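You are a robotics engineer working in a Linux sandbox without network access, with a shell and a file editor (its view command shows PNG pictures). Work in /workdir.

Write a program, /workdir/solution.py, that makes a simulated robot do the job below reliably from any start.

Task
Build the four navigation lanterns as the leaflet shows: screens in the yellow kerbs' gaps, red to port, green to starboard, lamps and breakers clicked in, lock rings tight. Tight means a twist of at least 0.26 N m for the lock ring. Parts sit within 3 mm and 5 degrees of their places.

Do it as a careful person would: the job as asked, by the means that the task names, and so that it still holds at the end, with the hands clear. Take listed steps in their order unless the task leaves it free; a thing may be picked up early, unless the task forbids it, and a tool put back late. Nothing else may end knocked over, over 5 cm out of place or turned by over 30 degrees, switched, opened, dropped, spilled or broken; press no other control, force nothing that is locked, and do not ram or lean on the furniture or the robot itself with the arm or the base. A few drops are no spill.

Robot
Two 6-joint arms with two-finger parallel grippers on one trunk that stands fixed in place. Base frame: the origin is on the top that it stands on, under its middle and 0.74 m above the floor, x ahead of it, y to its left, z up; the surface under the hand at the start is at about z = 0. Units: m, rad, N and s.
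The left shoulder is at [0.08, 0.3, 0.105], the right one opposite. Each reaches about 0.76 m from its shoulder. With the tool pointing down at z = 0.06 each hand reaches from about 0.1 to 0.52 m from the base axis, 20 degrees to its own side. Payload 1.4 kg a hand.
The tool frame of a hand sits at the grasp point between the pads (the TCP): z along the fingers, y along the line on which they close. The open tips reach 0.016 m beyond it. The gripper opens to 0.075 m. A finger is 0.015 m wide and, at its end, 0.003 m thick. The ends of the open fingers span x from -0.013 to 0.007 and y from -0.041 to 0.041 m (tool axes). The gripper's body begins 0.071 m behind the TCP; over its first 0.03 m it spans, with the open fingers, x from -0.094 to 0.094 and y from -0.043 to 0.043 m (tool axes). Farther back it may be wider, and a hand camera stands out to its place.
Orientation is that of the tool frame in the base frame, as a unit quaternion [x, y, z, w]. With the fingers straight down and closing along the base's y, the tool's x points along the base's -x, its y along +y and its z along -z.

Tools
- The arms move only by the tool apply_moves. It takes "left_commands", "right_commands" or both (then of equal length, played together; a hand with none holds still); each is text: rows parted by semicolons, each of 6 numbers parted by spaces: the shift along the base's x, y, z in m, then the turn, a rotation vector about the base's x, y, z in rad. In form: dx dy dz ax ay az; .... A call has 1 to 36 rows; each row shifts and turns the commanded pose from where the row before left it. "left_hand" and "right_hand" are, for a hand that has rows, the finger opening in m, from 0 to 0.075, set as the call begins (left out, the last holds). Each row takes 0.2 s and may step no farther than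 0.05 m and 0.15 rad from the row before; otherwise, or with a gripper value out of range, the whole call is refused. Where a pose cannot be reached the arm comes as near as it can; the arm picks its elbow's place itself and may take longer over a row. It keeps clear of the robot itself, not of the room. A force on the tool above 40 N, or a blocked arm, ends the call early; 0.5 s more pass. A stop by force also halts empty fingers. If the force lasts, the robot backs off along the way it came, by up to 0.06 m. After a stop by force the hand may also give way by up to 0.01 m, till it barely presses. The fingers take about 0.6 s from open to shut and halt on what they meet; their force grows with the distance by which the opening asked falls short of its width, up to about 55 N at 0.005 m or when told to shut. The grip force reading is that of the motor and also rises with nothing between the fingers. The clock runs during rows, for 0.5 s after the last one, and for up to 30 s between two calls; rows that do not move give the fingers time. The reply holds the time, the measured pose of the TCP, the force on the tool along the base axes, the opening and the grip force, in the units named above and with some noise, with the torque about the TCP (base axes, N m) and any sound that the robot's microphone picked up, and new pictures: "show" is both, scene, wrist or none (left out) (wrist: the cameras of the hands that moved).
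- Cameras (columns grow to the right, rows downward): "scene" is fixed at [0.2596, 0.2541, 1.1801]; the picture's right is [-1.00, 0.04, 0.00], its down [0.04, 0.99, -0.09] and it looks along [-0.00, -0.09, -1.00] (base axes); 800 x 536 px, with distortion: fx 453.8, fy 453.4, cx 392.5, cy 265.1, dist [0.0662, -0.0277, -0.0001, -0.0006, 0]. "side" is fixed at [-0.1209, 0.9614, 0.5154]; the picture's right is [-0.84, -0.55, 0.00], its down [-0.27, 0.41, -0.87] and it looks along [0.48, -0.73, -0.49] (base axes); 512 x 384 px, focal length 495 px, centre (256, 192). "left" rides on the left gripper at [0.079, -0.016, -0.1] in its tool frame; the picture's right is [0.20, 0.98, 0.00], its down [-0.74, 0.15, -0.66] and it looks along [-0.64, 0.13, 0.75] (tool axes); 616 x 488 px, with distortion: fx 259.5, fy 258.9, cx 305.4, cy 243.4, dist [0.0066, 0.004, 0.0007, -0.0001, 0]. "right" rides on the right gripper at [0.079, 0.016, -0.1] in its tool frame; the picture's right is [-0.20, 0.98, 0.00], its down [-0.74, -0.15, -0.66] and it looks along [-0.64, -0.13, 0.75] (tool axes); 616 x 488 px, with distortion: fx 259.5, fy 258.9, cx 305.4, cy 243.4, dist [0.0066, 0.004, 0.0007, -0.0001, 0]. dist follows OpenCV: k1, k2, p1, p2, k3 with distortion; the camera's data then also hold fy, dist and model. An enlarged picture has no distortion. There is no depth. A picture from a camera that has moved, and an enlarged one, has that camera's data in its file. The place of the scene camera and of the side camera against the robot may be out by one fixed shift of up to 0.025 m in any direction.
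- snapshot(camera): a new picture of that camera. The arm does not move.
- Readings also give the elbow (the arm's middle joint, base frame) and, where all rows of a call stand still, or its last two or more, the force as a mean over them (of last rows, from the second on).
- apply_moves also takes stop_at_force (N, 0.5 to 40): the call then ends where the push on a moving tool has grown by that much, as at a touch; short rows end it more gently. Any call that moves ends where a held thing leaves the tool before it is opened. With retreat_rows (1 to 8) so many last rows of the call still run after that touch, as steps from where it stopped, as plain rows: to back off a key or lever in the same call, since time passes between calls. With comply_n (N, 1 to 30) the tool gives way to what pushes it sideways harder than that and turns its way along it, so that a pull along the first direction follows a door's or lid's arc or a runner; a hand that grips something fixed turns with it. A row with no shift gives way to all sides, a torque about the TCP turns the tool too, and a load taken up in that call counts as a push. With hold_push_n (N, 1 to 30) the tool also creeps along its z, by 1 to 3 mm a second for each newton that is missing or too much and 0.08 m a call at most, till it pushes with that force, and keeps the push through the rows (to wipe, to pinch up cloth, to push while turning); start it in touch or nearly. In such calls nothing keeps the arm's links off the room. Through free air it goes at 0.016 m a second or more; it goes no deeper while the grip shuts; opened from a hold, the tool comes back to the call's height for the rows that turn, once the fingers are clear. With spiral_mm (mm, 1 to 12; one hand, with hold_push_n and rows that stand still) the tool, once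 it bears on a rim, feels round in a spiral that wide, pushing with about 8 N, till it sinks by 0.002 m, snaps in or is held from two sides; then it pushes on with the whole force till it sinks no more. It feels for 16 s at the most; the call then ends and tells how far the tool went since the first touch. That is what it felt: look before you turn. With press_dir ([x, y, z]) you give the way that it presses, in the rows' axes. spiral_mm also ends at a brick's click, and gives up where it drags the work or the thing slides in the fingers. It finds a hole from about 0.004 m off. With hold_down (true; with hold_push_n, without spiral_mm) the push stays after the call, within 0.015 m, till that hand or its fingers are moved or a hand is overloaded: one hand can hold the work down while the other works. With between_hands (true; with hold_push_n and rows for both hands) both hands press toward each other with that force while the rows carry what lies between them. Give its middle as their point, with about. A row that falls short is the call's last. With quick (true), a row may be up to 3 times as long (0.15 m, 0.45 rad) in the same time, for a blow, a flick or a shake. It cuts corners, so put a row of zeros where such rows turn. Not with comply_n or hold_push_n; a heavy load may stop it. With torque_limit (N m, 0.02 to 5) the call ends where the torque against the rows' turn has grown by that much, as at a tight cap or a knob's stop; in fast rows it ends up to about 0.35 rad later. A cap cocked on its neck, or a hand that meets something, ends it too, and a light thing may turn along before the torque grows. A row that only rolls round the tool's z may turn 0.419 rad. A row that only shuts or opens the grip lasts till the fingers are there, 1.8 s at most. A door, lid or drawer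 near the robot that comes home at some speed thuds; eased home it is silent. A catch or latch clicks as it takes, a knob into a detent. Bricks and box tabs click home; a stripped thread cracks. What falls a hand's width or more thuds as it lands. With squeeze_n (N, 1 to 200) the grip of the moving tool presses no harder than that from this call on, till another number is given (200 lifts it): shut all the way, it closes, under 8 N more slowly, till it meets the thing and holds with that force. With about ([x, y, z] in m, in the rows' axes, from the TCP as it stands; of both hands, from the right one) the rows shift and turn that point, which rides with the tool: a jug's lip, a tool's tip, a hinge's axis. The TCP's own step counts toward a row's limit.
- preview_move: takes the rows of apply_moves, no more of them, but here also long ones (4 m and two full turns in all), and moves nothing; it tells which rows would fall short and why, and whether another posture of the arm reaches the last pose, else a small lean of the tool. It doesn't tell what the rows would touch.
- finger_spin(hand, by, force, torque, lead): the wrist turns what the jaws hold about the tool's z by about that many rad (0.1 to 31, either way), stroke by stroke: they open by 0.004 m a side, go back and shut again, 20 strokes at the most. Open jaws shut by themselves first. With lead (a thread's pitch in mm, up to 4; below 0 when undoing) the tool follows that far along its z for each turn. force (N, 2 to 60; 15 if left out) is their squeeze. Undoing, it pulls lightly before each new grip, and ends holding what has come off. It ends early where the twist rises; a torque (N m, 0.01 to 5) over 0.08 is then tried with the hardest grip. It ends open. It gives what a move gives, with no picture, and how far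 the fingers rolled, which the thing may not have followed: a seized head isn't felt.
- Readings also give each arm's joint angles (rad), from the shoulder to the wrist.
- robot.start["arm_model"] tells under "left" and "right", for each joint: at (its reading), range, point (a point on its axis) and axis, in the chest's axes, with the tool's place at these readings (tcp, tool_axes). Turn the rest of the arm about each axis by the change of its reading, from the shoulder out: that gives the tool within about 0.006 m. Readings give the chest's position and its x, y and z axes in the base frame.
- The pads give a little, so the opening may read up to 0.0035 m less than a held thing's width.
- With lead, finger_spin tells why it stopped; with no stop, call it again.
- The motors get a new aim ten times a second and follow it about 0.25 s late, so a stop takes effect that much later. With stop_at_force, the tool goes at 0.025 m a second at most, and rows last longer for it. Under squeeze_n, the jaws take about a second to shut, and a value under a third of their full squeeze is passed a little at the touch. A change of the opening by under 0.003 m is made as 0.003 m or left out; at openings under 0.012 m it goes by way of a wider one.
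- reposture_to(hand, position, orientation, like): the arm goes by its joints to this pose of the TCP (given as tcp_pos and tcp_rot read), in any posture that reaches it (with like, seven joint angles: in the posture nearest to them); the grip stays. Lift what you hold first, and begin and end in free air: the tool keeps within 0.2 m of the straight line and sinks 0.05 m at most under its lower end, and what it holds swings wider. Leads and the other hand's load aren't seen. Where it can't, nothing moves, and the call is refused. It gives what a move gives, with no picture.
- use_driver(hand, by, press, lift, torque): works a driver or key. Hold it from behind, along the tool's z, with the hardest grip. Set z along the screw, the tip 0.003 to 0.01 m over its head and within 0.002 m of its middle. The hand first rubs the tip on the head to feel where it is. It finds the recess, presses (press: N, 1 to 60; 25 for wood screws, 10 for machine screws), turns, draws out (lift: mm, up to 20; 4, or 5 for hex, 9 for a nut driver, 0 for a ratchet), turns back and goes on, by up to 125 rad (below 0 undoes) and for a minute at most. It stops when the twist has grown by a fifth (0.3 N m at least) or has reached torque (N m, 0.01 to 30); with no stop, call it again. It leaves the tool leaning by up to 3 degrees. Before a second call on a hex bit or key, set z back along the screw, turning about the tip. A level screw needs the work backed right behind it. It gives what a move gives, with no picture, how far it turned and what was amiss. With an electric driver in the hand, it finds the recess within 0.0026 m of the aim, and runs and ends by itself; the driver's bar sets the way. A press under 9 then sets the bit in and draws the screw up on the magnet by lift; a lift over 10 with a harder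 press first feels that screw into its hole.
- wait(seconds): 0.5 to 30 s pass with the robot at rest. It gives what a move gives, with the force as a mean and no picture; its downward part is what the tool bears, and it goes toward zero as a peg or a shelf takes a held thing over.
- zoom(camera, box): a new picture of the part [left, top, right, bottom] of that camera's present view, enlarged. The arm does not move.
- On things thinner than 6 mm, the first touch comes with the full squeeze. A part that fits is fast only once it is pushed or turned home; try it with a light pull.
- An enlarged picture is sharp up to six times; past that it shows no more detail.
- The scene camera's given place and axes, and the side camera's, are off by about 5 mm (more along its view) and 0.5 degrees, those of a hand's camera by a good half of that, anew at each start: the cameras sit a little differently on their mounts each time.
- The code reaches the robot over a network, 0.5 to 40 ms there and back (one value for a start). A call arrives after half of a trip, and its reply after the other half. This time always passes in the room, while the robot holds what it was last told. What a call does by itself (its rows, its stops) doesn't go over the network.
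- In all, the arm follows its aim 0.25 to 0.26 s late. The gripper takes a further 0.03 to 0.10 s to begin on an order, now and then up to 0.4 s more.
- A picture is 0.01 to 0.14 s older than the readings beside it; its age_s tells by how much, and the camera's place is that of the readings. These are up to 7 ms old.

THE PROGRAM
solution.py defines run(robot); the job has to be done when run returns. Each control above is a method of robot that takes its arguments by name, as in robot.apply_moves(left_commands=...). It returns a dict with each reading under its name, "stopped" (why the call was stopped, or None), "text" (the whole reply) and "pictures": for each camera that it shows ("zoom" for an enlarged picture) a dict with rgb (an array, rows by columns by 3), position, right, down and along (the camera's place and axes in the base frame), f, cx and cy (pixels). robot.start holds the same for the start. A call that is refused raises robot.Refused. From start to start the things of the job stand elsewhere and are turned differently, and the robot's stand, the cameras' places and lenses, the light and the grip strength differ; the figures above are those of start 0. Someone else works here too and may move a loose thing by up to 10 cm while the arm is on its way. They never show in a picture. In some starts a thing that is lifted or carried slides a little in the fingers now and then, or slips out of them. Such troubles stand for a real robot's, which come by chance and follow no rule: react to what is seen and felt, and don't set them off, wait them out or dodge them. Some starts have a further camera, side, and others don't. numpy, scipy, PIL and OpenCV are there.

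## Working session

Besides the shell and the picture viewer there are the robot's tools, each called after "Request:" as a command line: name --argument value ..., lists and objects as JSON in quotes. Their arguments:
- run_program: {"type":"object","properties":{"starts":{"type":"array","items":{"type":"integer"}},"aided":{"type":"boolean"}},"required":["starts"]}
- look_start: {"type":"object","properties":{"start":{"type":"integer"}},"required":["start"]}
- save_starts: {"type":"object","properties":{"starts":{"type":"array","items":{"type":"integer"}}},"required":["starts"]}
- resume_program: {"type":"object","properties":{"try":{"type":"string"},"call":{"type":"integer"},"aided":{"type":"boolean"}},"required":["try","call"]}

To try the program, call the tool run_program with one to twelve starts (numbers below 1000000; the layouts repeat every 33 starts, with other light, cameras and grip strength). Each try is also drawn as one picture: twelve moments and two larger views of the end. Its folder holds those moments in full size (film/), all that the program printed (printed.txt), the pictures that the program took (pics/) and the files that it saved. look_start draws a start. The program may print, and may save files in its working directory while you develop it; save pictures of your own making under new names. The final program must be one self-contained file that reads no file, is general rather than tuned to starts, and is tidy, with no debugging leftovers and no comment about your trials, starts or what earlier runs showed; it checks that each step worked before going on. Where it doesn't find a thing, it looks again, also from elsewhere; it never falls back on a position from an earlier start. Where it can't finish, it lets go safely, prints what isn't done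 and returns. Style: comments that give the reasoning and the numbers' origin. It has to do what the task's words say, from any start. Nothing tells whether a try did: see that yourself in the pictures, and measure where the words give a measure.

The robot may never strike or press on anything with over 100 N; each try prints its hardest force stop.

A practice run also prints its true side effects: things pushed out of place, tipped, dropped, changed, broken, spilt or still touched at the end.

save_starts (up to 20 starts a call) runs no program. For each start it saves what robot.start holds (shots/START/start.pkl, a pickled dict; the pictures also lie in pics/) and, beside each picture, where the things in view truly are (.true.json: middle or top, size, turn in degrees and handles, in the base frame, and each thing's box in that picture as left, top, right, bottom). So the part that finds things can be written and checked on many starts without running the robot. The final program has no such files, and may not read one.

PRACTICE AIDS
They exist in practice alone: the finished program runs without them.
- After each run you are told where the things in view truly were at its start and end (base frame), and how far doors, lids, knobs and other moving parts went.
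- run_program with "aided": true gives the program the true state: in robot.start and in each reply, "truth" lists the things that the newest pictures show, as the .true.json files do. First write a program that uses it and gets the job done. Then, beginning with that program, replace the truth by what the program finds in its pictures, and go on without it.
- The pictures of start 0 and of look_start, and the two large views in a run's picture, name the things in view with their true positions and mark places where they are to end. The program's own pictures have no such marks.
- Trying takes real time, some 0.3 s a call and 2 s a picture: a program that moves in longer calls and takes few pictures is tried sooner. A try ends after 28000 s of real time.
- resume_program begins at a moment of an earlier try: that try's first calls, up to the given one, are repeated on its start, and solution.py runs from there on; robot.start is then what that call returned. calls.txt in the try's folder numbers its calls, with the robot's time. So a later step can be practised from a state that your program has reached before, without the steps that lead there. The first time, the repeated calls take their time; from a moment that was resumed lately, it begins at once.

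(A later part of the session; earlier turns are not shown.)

```bash
cd /workdir && cat src/i_job.py
```

```text
# ------------------------------------------------------------------------------------------------------- the job

STATIONS = ('port', 'masthead', 'stern', 'starboard')


class Seat:
    """Where a part belongs. Heights are those of the part's underside over the bench, in mm.

    It comes down from `clear`, can hang up on some `rims`, comes to rest at `rests`, and is pressed or screwed on from
    there to `home`. It passes the first rim best a little `aside`, along its own x.
    """

    def __init__(self, station, kind, colour, clear, rims, rests, home, x=0.0, heading=0.0, aside=0.0):
        self.station, self.kind, self.colour = station, kind, colour
        self.on_bar = shift(x, STATION_Y[station], rests * MM) @ turn(2, heading)
        self.rise, self.sink, self.aside = (clear - rests) * MM, (rests - home) * MM, aside * MM
        self.rims = (np.array(rims) - rests) * MM
        self.part, self.snapped, self.done = None, False, False
        self.turned, self.higher = 0.0, 2 * MM  # how far a lock ring has been screwed on, and how high it is held

    def __str__(self):
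        return f'{STATIONS[self.station]} {self.kind.name}'


def leaflet_steps():
    """The leaflet's five steps, each with its four seats from port to starboard."""
    stations, facing = range(4), KERBS[:, 0] + np.pi
    return [[Seat(k, LAMPS, 'white', 50, [41.2], 28, 26) for k in stations],
            [Seat(k, SCREENS[sort], colour, 75, [41.2], 35.8, 35.8, heading=facing[k], aside=0.8 if sort == 1 else 0.2)
             for k, sort, colour in zip(stations, (0, 1, 2, 0), ('black', 'blue', 'grey', 'black'))],
            # A lens has most play round a screen when it is aimed toward the screen's middle.
            [Seat(k, LENSES, colour, 79, [71.8, 41.2], 35.8, 35.8, heading=facing[k], aside=aside)
             for k, colour, aside in zip(stations, ('red', 'clear', 'clear', 'green'), (0.4, 4, 0.6, 0.4))],
            [Seat(k, RINGS, 'black', 93, [75], 33, 29) for k in stations],
            [Seat(k, BREAKERS, colour, 40, [29.9], 23.4, 22.4, x=HOLDER_X)
             for k, colour in enumerate(('purple', 'red', 'orange', 'purple'))]]


class Job:
    # Each try is aimed this far along the hand's camera's line of sight, where a picture tells least.
    AIMS = np.array([0, -1.2, 1.2, 0, -2.5, 2.5]) * MM
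    THREAD_PITCH, THREAD = 2 * MM, 4 * np.pi  # a ring is home after two turns
    # A free-running ring reads up to 0.18 N m from the joints' friction, so this reading means 0.37 N m or more.
    TIGHT = 0.55

    def __init__(self, robot):
        self.rig, self.bench = Rig(robot), Bench()
        self.arms = left, right = [Arm(self.rig, side) for side in FOOT]
        left.other, right.other = right, left
        self.survey = Survey(self.rig, self.bench, self.arms)
        self.hands = Hands(self.arms, self.bench, self.survey)
        self.steps = leaflet_steps()
        self.seats = [seat for step in self.steps for seat in step]

    def prepare(self):
        for arm in self.arms:
            arm.swing([np.r_[arm.joints()[0], FOLDED], arm.parked])  # back and up, over everything
        self.survey.find_bar()
        for arm in self.arms:  # as far aside as the room allows, now that it is known
            any(self.bench.has_room(arm, q) and self.bench.try_swing(arm, q) for q in map(arm.turned_out, (1.0, 0.8, 0.6)))
        if self.survey.find_bar() < 0.6:
            raise Trouble('the scene camera does not show the bar')
        for arm in self.arms:
            self.bench.try_swing(arm.other, arm.other.parked)
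            self.bench.calibrate(arm)
        self.survey.search(len(self.seats))

    def build(self):
        for number, step in enumerate(self.steps):
            for _, seat in itertools.product(range(8), step):
                # Nothing goes on a lantern that lacks an earlier part; the breakers stand apart.
                ready = seat.kind is BREAKERS or number == 0 or self.steps[number - 1][seat.station].done
                if ready and not seat.done:
                    self.attempt(seat)

    def attempt(self, seat):
        if DEBUG: print(f'== {seat} t={self.rig.readings["clock"]:.0f} cpu={time.process_time():.0f}')
        self.rig.snapped = seat.snapped
        try:
            if seat.part is None:
                self.bring(seat)
            if seat.kind is RINGS:
                self.screw(seat)
            elif seat.sink:
                self.click(seat)
            seat.done = True
        except Trouble as trouble:
            print(f'{seat}: {trouble}')
            seat.snapped = self.rig.snapped
            self.clear_hands()
            if self.survey.sure_parts() < len(self.seats):
                self.survey.search(len(self.seats))

    def clear_hands(self):
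        """Lifts the hands off the work and sets down what they hold."""
        for arm, first in itertools.product(self.arms, (True, False, False, False)):
            try:
                if not arm.still_holds() and arm.opening == 0:
                    arm.follow([arm.tool()])
                    arm.set_fingers(free_opening(arm.read('gripper_width')))
                if first and arm.tool()[2, 3] < 0.1:
                    arm.lift(min(0.1 - arm.tool()[2, 3], 0.06))
                if arm.still_holds():
                    self.hands.put_aside(arm)
            except Trouble as trouble:
                print(trouble)

    def bring(self, seat):
        """Fetches the handiest part of the right sort, by way of other grips if need be, and puts it in its seat."""
        goal = Place(self.bench.bar @ seat.on_bar, seat.rise, on_bar=True)
        for _ in range(5):
            self.survey.check()
            routes = {part: self.hands.route(part, goal) for part in self.bench.loose(seat.kind, seat.colour)}
            if not routes:
                raise Trouble('the part is not to be seen')
            part = min(routes, key=lambda part: cost_of(routes[part]) + 20 * (part.score < Survey.SURE))
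            if not np.isfinite(cost_of(routes[part])):
                part = min(routes, key=lambda part: part.tried)
                part.tried += 1
                self.hands.free(part)
                continue
            transfer = routes[part][0]
            if DEBUG: route_note(part, routes[part])
            arm = self.hands.pick(part, transfer)
            if transfer.end is goal:
                return self.insert(arm, seat)
            self.hands.set_down(arm, transfer.end.pose @ part.kind.symmetries)
        raise Trouble('the part does not come within reach')

    def insert(self, arm, seat):
        """Puts the held part into its seat. Where that fails, it is lifted, measured and aimed anew."""
        pose, part = self.bench.bar @ seat.on_bar, arm.held.part
        self.hands.carry_over(arm, pose @ part.kind.symmetries, seat.rise, True)
        for along in self.AIMS:
            self.hands.measure_hold(arm)
            self.rig.snapped = False
            T = self.hands.tool_for(arm, pose)
            T = shift(*along * unit(T[:2, 0])) @ T
            if DEBUG: T = shift(*test_offset(seat)) @ T
            T = self.lower(arm, T, seat)
            if T is not None and self.held_in_seat(arm, seat):
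                width, seat.arm, seat.tool = arm.held.width, arm, T
                self.hands.release(arm, nearest_alike(part.kind, pose, T @ arm.held.pose), seat.rise)
                part.built = True
                if self.sits(arm, part):
                    seat.part = part
                    return
                self.hands.grasp(arm, part, T, seat.rise, width, free_opening(width))
            arm.lift(seat.rise + pose[2, 3] - (arm.tool() @ arm.held.pose)[2, 3])
        raise Trouble('the part does not go in')

    def lower(self, arm, T, seat):
        """Lowers the held part past each rim toward the tool pose T. Gives the pose it ends at, or None."""
        pose = self.bench.bar @ seat.on_bar
        aside = shift(*seat.aside * pose[:2, 0])
        at = aside @ raised(T, seat.rise)
        arm.settle(at, 1 * MM, tries=1)
        self.bench.sight_bar(arm)
        arm.settle(at, 0.4 * MM)
        if DEBUG: print('   over', s6(step_between(at, arm.tool())))
        for rim in [*seat.rims, 2 * MM]:
            for stop in (aside @ raised(T, rim + above) for above in (16 * MM, 9 * MM, 3.5 * MM)):
                if rim in seat.rims and at[2, 3] - stop[2, 3] > 4 * MM and arm.height_over(at) < 4 * MM:
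                    arm.glide(at, stop)
                    at = stop
            # 5 mm beyond a rim the soft arm pushes with under 3 N, too little to tip a part in the fingers.
            goal = aside @ raised(T, rim - 5 * MM)
            arm.follow(line_between(at, goal, 2.5 * MM), pause=1)
            if DEBUG: print('   down', round(rim / MM - 5, 1), s6(step_between(T, arm.tool())))
            if arm.height_over(goal) > 2.2 * MM and arm.height_over(T) > 2.7 * MM:
                if not self.feel_way(arm, goal, seat):
                    return None
                if rim < 0.02:  # this rim guides the part right into its seat
                    T = shift(*arm.tool()[:2, 3] - goal[:2, 3]) @ T
            at, aside = goal, np.eye(4)
        return T if arm.height_over(T) < 3.2 * MM else None

    @staticmethod
    def feel_way(arm, T, seat):
        """Slides a part that hangs on a rim over T round and round, pressing lightly, until it drops in.

        It begins to slide at a sideways push of about 1 N, and then 2 mm farther out for each newton more. The push
        grows so slowly that the spiral's turns lie closer together than a seat is wide. A screen is twisted, too.
        """
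        T = raised(T, arm.height_over(T))
        axis = shift(*(T @ arm.held.pose)[:3, 3])
        for first in range(0, 4 if seat.kind is BREAKERS else 8, 2):
            turns = first + np.arange(1, 17) / 8
            twists = 2.5 * DEG * (seat.kind in SCREENS) * np.sin(2 * np.pi * turns * 1.6)
            push = (0.75 + 0.15 * turns) * np.exp(2j * np.pi * turns)
            arm.push([*axis @ turn(2, twists) @ inv(axis) @ T, T, T],
                     [*np.c_[push.real, push.imag, np.full(16, -1.7)], -2.5 * UP, -3 * UP])
            if DEBUG: print('   feel', first, s6(step_between(T, arm.tool())))
            if arm.height_over(T) < -2.5 * MM:
                return True
        return False

    def held_in_seat(self, arm, seat):
        """Whether the part is down in its seat; on a rim it may have slid or tipped in the fingers instead."""
        self.bench.sight_bar(arm)
        self.hands.measure_hold(arm)
        stands, pose = arm.tool() @ arm.held.pose, self.bench.bar @ seat.on_bar
        if DEBUG: print('   in seat', s6(step_between(nearest_alike(arm.held.part.kind, pose, stands), stands)))
        high = carry(stands, arm.held.shape.middle)[2] - carry(pose, arm.held.shape.middle)[2]
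        foot = min(carry(stands, [(0, 0, 0), (0, 0, arm.held.shape.height)]), key=lambda end: end[2])
        aside = (foot - pose[:3, 3]) @ arm.tool()[:3, 1]  # across the camera's line of sight, where a picture tells most
        return high < 3.5 * MM and abs(aside) < (1.8 if seat.kind is BREAKERS else 3) * MM

    def sits(self, arm, part):
        """Whether a part on the bar is seen in its place."""
        for _ in range(2):
            view = arm.look(padded(part.shape, part.pose, 1.3))
            arm.cover_hand(view)
            hidden = lambda P: self.bench.hides(P, part)
            fits = [fit_pose([view], part.shape, raised(part.pose, height), shift(*part.middle()),
                             [1.5 * MM, 1.5 * MM, 3 * MM, 2 * DEG, 2 * DEG, 6 * DEG], CLOSE_REACHES, hidden, part.pose)
                    for height in (0, 5 * MM)]
            fit = max(fits, key=lambda fit: fit.support + 0.05 * (fit is fits[0]))
            if DEBUG: note('seated', view, part.shape, fit, part.pose, hidden, more=[round(f.support, 2) for f in fits])
            moved = np.linalg.norm(carry(fit.pose, part.shape.middle) - part.middle())
            spin = 0 if part.kind.round else step_between(part.pose, fit.pose)[5]
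            # The edges of an empty holder alone give a breaker's fit up to 0.5.
            if (fit.support > (0.58 if part.kind is BREAKERS else POOR_FIT) and moved < 3.2 * MM
                    and abs(spin) < (4 if part.kind in SCREENS else 10) * DEG):
                return True
            self.bench.sight_bar(arm)
        return False

    def best_press(self, seat):
        """The arm and the tool pose for pressing on a part's top: upright, and as near as may be to where a hand is."""
        top = raised(self.bench.bar @ seat.on_bar, seat.part.shape.height)
        turned = [*top @ SPINS @ DOWN, *top @ SPINS @ turn(1, 15 * DEG) @ DOWN, *top @ SPINS @ turn(1, -15 * DEG) @ DOWN]
        tools, options = np.array([tips_on(T, top[:3, 3]) for T in [seat.tool, *turned]]), []
        for arm in self.arms:
            away = np.array([np.linalg.norm(step_between(arm.tool(), T)[3:]) for T in tools])
            costs = (grip_costs(arm, tools, 4 * MM, 0.02, self.bench.obstacles(seat.part), True) + 2 * (arm is not seat.arm)
                     + ((np.pi - lean_of(tools)) / (8 * DEG)) ** 2 + 1.5 * (away > 4 * DEG) + 0.3 * away)
            if seat.kind is BREAKERS:  # the two tips should stand side by side along its narrow top
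                costs += 4 * (tools[:, :3, 1] @ top[:3, 0]) ** 2
            options.append((costs.min(), arm, tools[costs.argmin()]))
        cost, arm, T = min(options, key=lambda option: option[0])
        if not np.isfinite(cost):
            raise Trouble('no arm can press the part in')
        return arm, T

    def click(self, seat):
        """Presses a lamp or a breaker home with the fingers' tips, harder and harder until it snaps."""
        if not self.rig.snapped:
            arm, T = self.best_press(seat)
            if not 5 * MM < arm.height_over(T) < 0.05 or np.linalg.norm(step_between(arm.tool(), T)[[0, 1, 3, 4, 5]]
                                                                       / [0.03, 0.03, 0.07, 0.07, 0.07]) > 1:
                self.hands.travel(arm, T, 0.02)
                self.bench.sight_bar(arm)
            arm.set_fingers(4 * MM, 200)
            arm.settle(raised(T, 8 * MM), 0.6 * MM)
            arm.follow([raised(T, 5 * MM), raised(T, 2 * MM), T])
            force, slid_off = 0, False
            # They snap at 16 to 26 N, and the robot stops by itself at 40 N.
            while not (self.rig.snapped or slid_off) and force < 44 and arm.read('ft_force')[2] < 32:
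                force, before = max(force + 4, 12), force
                arm.push([T] * 4, -np.outer(np.linspace(before, force, 5)[1:], UP))
                slid_off = np.linalg.norm(step_between(T, arm.tool())[:3]) > 7 * MM
                if DEBUG: print('   press', force, s6(step_between(T, arm.tool())), arm.read('ft_force'))
            arm.push([T] * 4, -np.outer(np.linspace(force, 0, 5)[1:], UP))
            arm.lift(0.02)
            if not self.rig.snapped:
                arm.shunned.append(T)
                self.take_stock(arm, seat)
                raise Trouble('the part does not click in')
        seat.part.pose = raised(seat.part.pose, -seat.sink)

    def take_stock(self, arm, seat):
        """After a failure at a seat: forgets its part if that is no longer there."""
        arm.set_fingers(FULLY_OPEN / 2)
        if not self.sits(arm, seat.part):
            self.bench.forget(seat.part)
            seat.part = None

    def best_stroke(self, seat):
        """The arm, the grip and the first and last heading of the longest clockwise stroke round a ring."""
        grips, obstacles = RINGS.grips.pose[:5], self.bench.obstacles(seat.part)
        tools, options = (self.bench.bar @ seat.on_bar @ SPINS)[None] @ grips[:, None], []
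        for arm in self.arms:
            low, high = (grip_costs(arm, tools, 0.07, rise, obstacles, True) for rise in (5 * MM, seat.rise))
            for half in (4, 3, 2, 1):  # in steps of 15 degrees
                costs = np.max([high] + [np.roll(low, k, axis=1) for k in range(-half, half + 1)], axis=0) + 16 / half
                grip, middle = np.unravel_index(costs.argmin(), costs.shape)
                options.append((costs.min() + 2 * (arm is not seat.arm), arm, grips[grip],
                                (middle + half) * 15 * DEG, (middle - half) * 15 * DEG))
        cost, *stroke = min(options, key=lambda option: option[0])
        if DEBUG: print('   stroke', round(cost, 1), stroke[0].side, round(180 - lean_of(stroke[1]) / DEG), np.array(stroke[2:]) / DEG)
        if not np.isfinite(cost):
            raise Trouble('no arm can turn the ring')
        return stroke

    def screw(self, seat):
        """Screws a lock ring down, stroke by stroke, until the twist shows it tight."""
        arm, grip, first, last = self.best_stroke(seat)

        def tool_at(heading, lower=0.0):
            sunk = min(seat.turned / (2 * np.pi) * self.THREAD_PITCH, seat.sink)
            return raised(self.bench.bar @ seat.on_bar, seat.higher - sunk - lower) @ turn(2, heading) @ grip

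        def turn_to(start, end, lower):
            arm.follow([tool_at(a, lower) for a in np.linspace(start, end, 2 + int(abs(end - start) / 0.125))[1:]])

        heading = (first + last) / 2
        self.hands.travel(arm, tool_at(heading), seat.rise, 0.07)
        self.bench.sight_bar(arm)
        if arm.descend(tool_at(heading), seat.rise) > 5 * MM:
            raise Trouble('the fingers came down on something')
        twist, stiff, squeeze, limit = 0.0, 0.0, 24, seat.turned + 1.75 * self.THREAD
        while twist < self.TIGHT and seat.turned < limit:
            turn_to(heading, first, 0)
            heading, slipped = first, 0.0
            found = arm.set_fingers(0, squeeze)
            if abs(found - RINGS.grips.width[0]) > 4 * MM:
                raise Trouble('the fingers missed the ring')
            while twist < self.TIGHT and heading > last + 1e-3 and slipped < 20 * DEG:
                # The twist rises within 10 degrees, and fingers that slip much farther would walk off the ring.
                step = min(20 * DEG if stiff < 0.25 else 4 * DEG, heading - last)
                turn_to(heading, heading - step, 2 * MM)
                heading, seat.turned, twist = heading - step, seat.turned + step, arm.read('moment')[2]
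                slipped, stiff = slipped + step * (twist > 0.25), max(twist, stiff - 0.03)
                if DEBUG: print(f'   turn {seat.turned / DEG:.0f} {twist:.2f}', s6(step_between(tool_at(heading), arm.tool())), arm.read('ft_force'), found)
            squeeze += 8 * (slipped >= 20 * DEG)
            arm.follow([arm.tool()])
            arm.set_fingers(0.07)
            if stiff > 0.3 and seat.turned < self.THREAD - 100 * DEG and seat.higher < 6 * MM:
                twist, stiff, squeeze, seat.higher = 0.0, 0.0, 24, seat.higher + 2.5 * MM  # the fingers rub on the foot
        turn_to(heading, (first + last) / 2, 0)
        arm.lift(seat.rise)
        if twist < self.TIGHT:
            raise Trouble('the ring does not take the thread')
        seat.part.pose = raised(self.bench.bar @ seat.on_bar, -seat.sink)
        self.sits(arm, seat.part)

    def leave(self):
        self.clear_hands()
        for arm in self.arms:
            self.bench.try_swing(arm, arm.parked)


def run(robot):
    job = Job(robot)
    if DEBUG: JOB.append(job)
    try:
        job.prepare()
        if DEBUG: dump(job)
        job.build()
    except (Trouble, robot.Refused) as trouble:
        print(f'Giving up: {trouble}')
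    if job.bench.bar is not None:
        job.leave()
    undone = [str(seat) for seat in job.seats if not seat.done]
    print(f'Not done: {", ".join(undone)}.' if undone else 'All four lanterns are built.')
```

```bash
cd /workdir && cp -r src src_023 && cat dev.py t51.py t53.py t57.py t59.py && diff src_021/f_bench.py src/f_bench.py
```

```text
import pickle,glob,json,sys,os,linecache
NOLOG=1
_src=''.join(open(f).read() for f in sorted(glob.glob('/workdir/src/[a-y]_*.py')))+'\n\n'+open('/workdir/x0.py').read()
open('/tmp/all.py','w').write(_src)
exec(compile(_src,'/tmp/all.py','exec'))
from montage import montage
def draw(view,shape,T,hidden=None,im=None,col=(0,255,0),k=2):
    if im is None: im=cv2.resize((255*(view.rgb[:,:,::-1]/255.)**.7).astype(np.uint8),None,fx=k,fy=k,interpolation=cv2.INTER_CUBIC)
    for a in outline_in(view,shape,T,hidden)[1]: cv2.circle(im,tuple(np.round((a+.5)*k-.5).astype(int)),1,col,-1)
    return im
def show6(T): 
    s=six_of(T);return np.r_[s[:3]*1000,s[3:]/DEG]
from t21 import *
import t21
def run_job(run):
    s=int(run.split('start')[-1]);job,st=setup(run,s);b=job.bench;S=job.survey;S.leaflet=st['leaflet']
    b.parts=[Part(KINDS[k],c,T,sc) for k,c,T,sc,_ in st['parts']]
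    solid=lambda m:cv2.morphologyEx(cv2.morphologyEx(m.view(np.uint8),cv2.MORPH_CLOSE,np.ones((2,2))),cv2.MORPH_OPEN,np.ones((3,3))).view(bool)
    b.clutter=[Clutter(b.bar,solid(st['wooden']),.018),Clutter(b.bar,solid(st['strange']),.055)];b.unseen=Clutter(b.bar,~st['seen'],.055)
    b.fixtures=[Prism(b.bar@shift(WALL_X+.5),.5,1.5,0,-1,2),*(Prism(b.bar@shift(y=k*(SIDE_Y+.5)),1.5,.5,0,-1,2) for k in(-1,1)),Prism(S.leaflet@shift(.1),.104,LEAFLET.y+5*MM,0,-.01,LEAFLET.top+.01)]
    for a in job.arms:
        a.reading=a.aim=forward(a.parked);a.may_swing=lambda g:True
        def swing(goals,a=a,opening=None,**k):
            a.reading=a.aim=forward(goals[-1])
            if opening is not None: a.opening=opening
        a.swing=swing;a.set_fingers=lambda o,s=None,a=a:setattr(a,'opening',o)
    return job
def near(job,xy): return min(job.bench.parts,key=lambda p:np.linalg.norm(p.middle()[:2]*1000-xy))
if __name__=='__main__':
    from t39 import plan_pic
    ims=[]
    for s,xy in((80,(700,300)),(81,(700,-230)),(81,(30,160)),(85,(145,337)),(108,(41,-167))):
        job=run_job(f'runs/021_start{s}');im,px=plan_pic(job,np.array(xy)/1000,.5,340);ims.append(im);p=near(job,xy);print(s,p,p.middle()/MM,heading_of(p.pose[:3,2])/DEG,[a.stand()[:3,3]/MM for a in job.arms])
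    montage(ims,'tmp/m.jpg',5)
from t51 import *
def true_near(s,xy):
    t=min(load_true(s%33),key=lambda t:np.linalg.norm(np.array(t['centre'][:2])*1000-xy));return true_part(t)
def hard(s,xy):
    job=run_job(f'runs/021_start{s}');p=near(job,xy);b=job.bench
    if s==85: p.pose=shift(.004,-.005)@true_near(s,xy).pose
    for a in job.arms:
        a.parked=next(q for q in map(a.turned_out,(1,.8,.6,.4)) if b.has_room(a,q));a.reading=a.aim=forward(a.parked)
    return job,p
CASES=((81,(7,160)),(85,(145,337)),(108,(41,-167)),(80,(-30,-157)),(80,(765,226)),(80,(718,421)),(81,(779,-224)))
def explain(job,p,ai,rise,n=2):
    arm=job.arms[ai];g=np.r_[p.kind.grips,p.kind.odd_grips].view(np.recarray);obs=job.bench.obstacles(p)
    tools=((p.pose@p.kind.symmetries)[None]@g.pose[:,None]);op=np.broadcast_to(g.opening[:,None],tools.shape[:2]).ravel();db=np.broadcast_to(g.doubt[:,None],tools.shape[:2]).ravel();tools=tools.reshape(-1,4,4)
    ok=(np.abs(tools[:,2,1])<.28)&(lean_of(tools)>105*DEG);tools,op,db=tools[ok],op[ok],db[ok]
    q=arm.joints_for(tools);qo=arm.joints_for(raised(tools,rise));sl=np.minimum(slack_of(q),slack_of(qo))/DEG;ok=sl>-3
    if not ok.any(): return
    tools,op,db,q,qo,sl=(a[ok] for a in(tools,op,db,q,qo,sl))
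    c,r=body_balls(arm,q,tools,op);ab=c[...,2]-r
    G=np.c_[sl,clearance(c,r,obs)/MM,ab[:,:16].min(1)/MM,ab[:,16:].min(1)/MM,robot_gap(arm,c,r)/MM,robot_gap(arm,*body_balls(arm,qo,raised(tools,rise),op))/MM]
    m=(G/[1.2,2.5,.83,2.5,5,5]).min(axis=1)
    for i in np.argsort(-m)[:n]:
        print('    ','LR'[ai],'slack,obs,tips,rest,own,over',G[i],'lean',round(180-lean_of(tools[i])/DEG),'open',round(op[i]/MM),'doubt',round(db[i],1),'q',q[i]/DEG)
if __name__=='__main__':
  for s,xy in CASES:
    job,p=hard(s,xy);b=job.bench
    if p.kind is not LAMPS: b.parts=[o for o in b.parts if o is p or (o.kind is RINGS or o.kind is BREAKERS)]
    pl=job.hands.place_of(p,b.obstacles(p));print(s,p,p.middle()/MM,round(heading_of(p.pose[:3,2])/DEG),pl.rise,pl.costs.min(axis=1))
    for ai in(0,1): explain(job,p,ai,.016)
from t53 import *
from t39 import plan_pic
def hard2(s,xy,true=False,run='023'):
    job=run_job(f'runs/{run}_start{s}');p=near(job,xy);b=job.bench
    if true: p.pose=true_near(s,xy).pose
    for a in job.arms:
        a.parked=next(q for q in map(a.turned_out,(1,.8,.6,.4)) if b.has_room(a,q)) if 0 else a.parked;a.reading=a.aim=forward(a.parked)
    return job,p
C2=((59,(198,-239)),(53,(130,-371)),(53,(296,-614)),(56,(144,362)),(48,(0,175)),(47,(48,103)))
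if __name__=='__main__':
  ims=[]
  for s,xy in C2:
    job,p=hard2(s,xy);b=job.bench;im,px=plan_pic(job,np.array(xy)/1000,.4,400);cv2.putText(im,str(s),(5,25),0,.9,(0,0,0),2);ims.append(im)
    pl=job.hands.place_of(p,b.obstacles(p));print(s,p,round(p.score,2),p.middle()/MM,p.pose[:3,2],round(heading_of(p.pose[:3,0])/DEG),pl.rise,pl.costs.min(axis=1),[a.stand()[:3,3]/MM for a in job.arms])
    for ai in(0,1): explain(job,p,ai,.016,1)
  montage(ims,'tmp/m.jpg',3)
from dev import *
def load_fit(f):
    d=pickle.load(open(f,'rb'));v=View(dict(rgb=cv2.imdecode(d['jpg'],1),position=d['pose'][:3,3],right=d['pose'][:3,0],down=d['pose'][:3,1],along=d['pose'][:3,2],f=d['focal'][0],fy=d['focal'][1],cx=d['centre'][0]+.5,cy=d['centre'][1]+.5,dist=d['dist']))
    v.tool,v.opening=d['tool'],d['opening']
    for piece in finger_pieces(v.opening): v.cover(carry(v.tool,piece),3)
    return v,globals()[d['shape']],d
if __name__=='__main__':
  ims=[]
  for k in(75,77):
    v,sh,d=load_fit(f'runs/023_start51/fit0{k}.pkl');E=d['expected'];R=[]
    for dx,dz,tilt in itertools.product((-3,0,3),(-2,0,2),(-5,0,5)):
        T=E@shift(dx*MM,0,dz*MM)@turn(1,tilt*DEG);f=fit_pose([v],sh,T,shift(*carry(E,sh.middle)),[1.5*MM,1.5*MM,3*MM,2*DEG,2*DEG,6*DEG],CLOSE_REACHES,None,E);R.append((f.support,show6(inv(E)@f.pose),f.pose))
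    R.sort(key=lambda r:-r[0]);print([(round(r[0],2),r[1]) for r in R[:2]]);ims+=[draw(v,sh,E,k=1),draw(v,sh,R[0][2],k=1)]
  montage(ims,'tmp/m.jpg',4,.65)
164,167c164,166
<     def viewpoints(self, arm):
<         """Postures from which the hand sees the bar well from a safe height, the most different ones first."""
<         q = np.random.default_rng(0).uniform([-1.6, -0.9, 0.6, -0.3, -0.7, -1.6], [1.6, 1.1, 2.5, 1.45, 0.7, 1.6],
<                                              (20000, 6))
---
>     def outlooks(self, arm, points):
>         """Postures at random with the hand well clear of everything, and some points in its camera's frame in each."""
>         q = np.random.default_rng(0).uniform([-2.4, -0.9, 0.6, -0.3, -0.7, -1.9], [2.4, 1.1, 2.5, 1.45, 0.7, 1.9], (30000, 6))
169,175c168
<         lanterns = np.array([self.on_bar(k, HOLDER_X / 2, FOOT_TOP)[:3, 3] for k in range(4)])
<         seen = carry(inv(tools @ arm.camera_in_tool()), lanterns)
<         well = ((np.abs(seen[..., :2]) < seen[..., 2:] * [0.8, 0.55]).all(axis=-1)
<                 & (np.linalg.norm(seen, axis=-1) < 0.4)).sum(axis=1)
<         range_ = np.linalg.norm(seen, axis=-1).min(axis=1)
<         fit = ((well >= 2) & (tools[:, 2, 3] > 0.11) & (tools[:, 2, 3] < 0.2) & (lean_of(tools) > 130 * DEG)
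<                & (slack_of(q) > 5 * DEG))
---
>         fit = (tools[:, 2, 3] > 0.11) & (tools[:, 2, 3] < 0.2) & (lean_of(tools) > 130 * DEG) & (slack_of(q) > 5 * DEG)
178,179c171,180
<         fit &= range_ < np.percentile(range_[fit], 20) + 0.06
<         q, chosen = q[fit], [np.argmin(range_[fit] - 0.03 * well[fit])]
---
>         return q[fit], carry(inv(tools[fit] @ arm.camera_in_tool()), points)
> 
>     def viewpoints(self, arm):
>         """Postures from which the hand sees the bar well, the most different ones first."""
>         q, seen = self.outlooks(arm, [self.on_bar(k, HOLDER_X / 2, FOOT_TOP)[:3, 3] for k in range(4)])
>         ranges = np.linalg.norm(seen, axis=-1)
>         well = ((np.abs(seen[..., :2]) < seen[..., 2:] * [0.8, 0.55]).all(axis=-1) & (ranges < 0.4)).sum(axis=1)
>         ranges, fit = ranges.min(axis=1), (well >= 2) & (np.abs(q[:, 5]) < 1.6)
>         fit &= ranges < np.percentile(ranges[fit], 20) + 0.06
>         q, chosen = q[fit], [np.argmin(ranges[fit] - 0.03 * well[fit])]
```

```bash
cd /workdir && cat t56.py t22.py; ls runs | tail -30; ls runs/023_* -d; ls runs/023_*53* | head -20
```

```text
from t51 import *
for s in map(int,sys.argv[1:]):
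    job=run_job(f'runs/021_start{s}');S=job.survey;b=job.bench;st=pickle.load(open(f'runs/021_start{s}/state.pkl','rb'))
    S.cells=level_grid(b.bar,*IN_USE,CELL);S.seen,S.strange=st['seen'],st['strange']
    t0=time.time();print(s,[len(b.viewpoints(a)) for a in job.arms],[len(b.outlooks(a,np.zeros((1,3)))[0]) for a in job.arms],round(time.time()-t0,1))
    S.stand_aside=lambda a,w:None;S.sharp_scene=lambda w:None;S.take_in=lambda v:S.seen
    im=np.repeat((S.seen*120+40).astype(np.uint8)[...,None],3,2);im[S.strange]=(0,0,255)
    im=cv2.resize(im,None,fx=3,fy=3,interpolation=cv2.INTER_NEAREST)
    px=lambda P:tuple(np.round(((carry(inv(b.bar),P)[:2]-[IN_USE[0],IN_USE[2]])/CELL*3)[::-1]).astype(int))
    n=[0]
    def look(a):
        n[0]+=1;C=a.tool()@a.camera_in_tool();print('  ',a.side,a.joints()/DEG,C[:3,3]/MM,round(time.time()-t0,1))
        pts=[C[:3,3]+ (d:=C[:3,:3]@[x,y,1])*min(-C[2,3]/min(d[2],-.01),.28/np.linalg.norm(d)) for x,y in((-1,-.8),(0,-.8),(1,-.8),(1,.1),(0,.1),(-1,.1))]
        cv2.polylines(im,[np.array([px(p) for p in pts])],True,(0,255,0),1);cv2.putText(im,str(n[0]),px(C[:3,3]),0,.6,(0,255,255),2)
    S.look_with=look
    for p in b.parts: cv2.circle(im,px(p.middle()),8,(255,255,0) if p.score>.55 else (255,0,255),2)
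    S.search(21);cv2.imwrite(f'tmp/v{s}.jpg',im)
montage([f'tmp/v{s}.jpg' for s in sys.argv[1:]],'tmp/m.jpg',2,.8)
import sys,glob,re
for d in sorted(glob.glob(f'runs/{sys.argv[1]}_*')):
    L=open(d+'/log.txt').read().split('\n');name=''
    print(d, 'feel',sum('feel' in l for l in L),'over',sum(l.startswith('   over') for l in L),'lag',sum(l.startswith('   lag') for l in L), 'picks',sum('gripped' in l for l in L))
    last=None
    for i,l in enumerate(L):
        if l and not l.startswith((' ','==','bar','SUM')) and l!=last: print('    ',i+1,l[:150]);last=l
        elif '!!' in l and 'snap' not in l: print('    ',i+1,l[:150])
019_start79
020_start0
021_start101
021_start102
021_start104
021_start107
021_start108
021_start110
021_start78
021_start80
021_start81
021_start82
021_start83
021_start85
022_start0
022_start1
022_start2
022_start3
023_start41
023_start42
023_start47
023_start48
023_start51
023_start52
023_start53
023_start54
023_start55
023_start56
023_start59
023_start61
runs/023_start41
runs/023_start42
runs/023_start47
runs/023_start48
runs/023_start51
runs/023_start52
runs/023_start53
runs/023_start54
runs/023_start55
runs/023_start56
runs/023_start59
runs/023_start61
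calls.txt
film
film.png
fit001_tips.jpg
fit007_tips.jpg
fit014_tips.jpg
fit020_tips.jpg
fit026_survey.jpg
fit027_survey.jpg
fit028_survey.jpg
fit029_survey.jpg
fit030_survey.jpg
fit031_survey.jpg
fit032_survey.jpg
fit033_survey.jpg
fit034_survey.jpg
fit035_survey.jpg
fit036_survey.jpg
fit037_survey.jpg
fit038_survey.jpg
```

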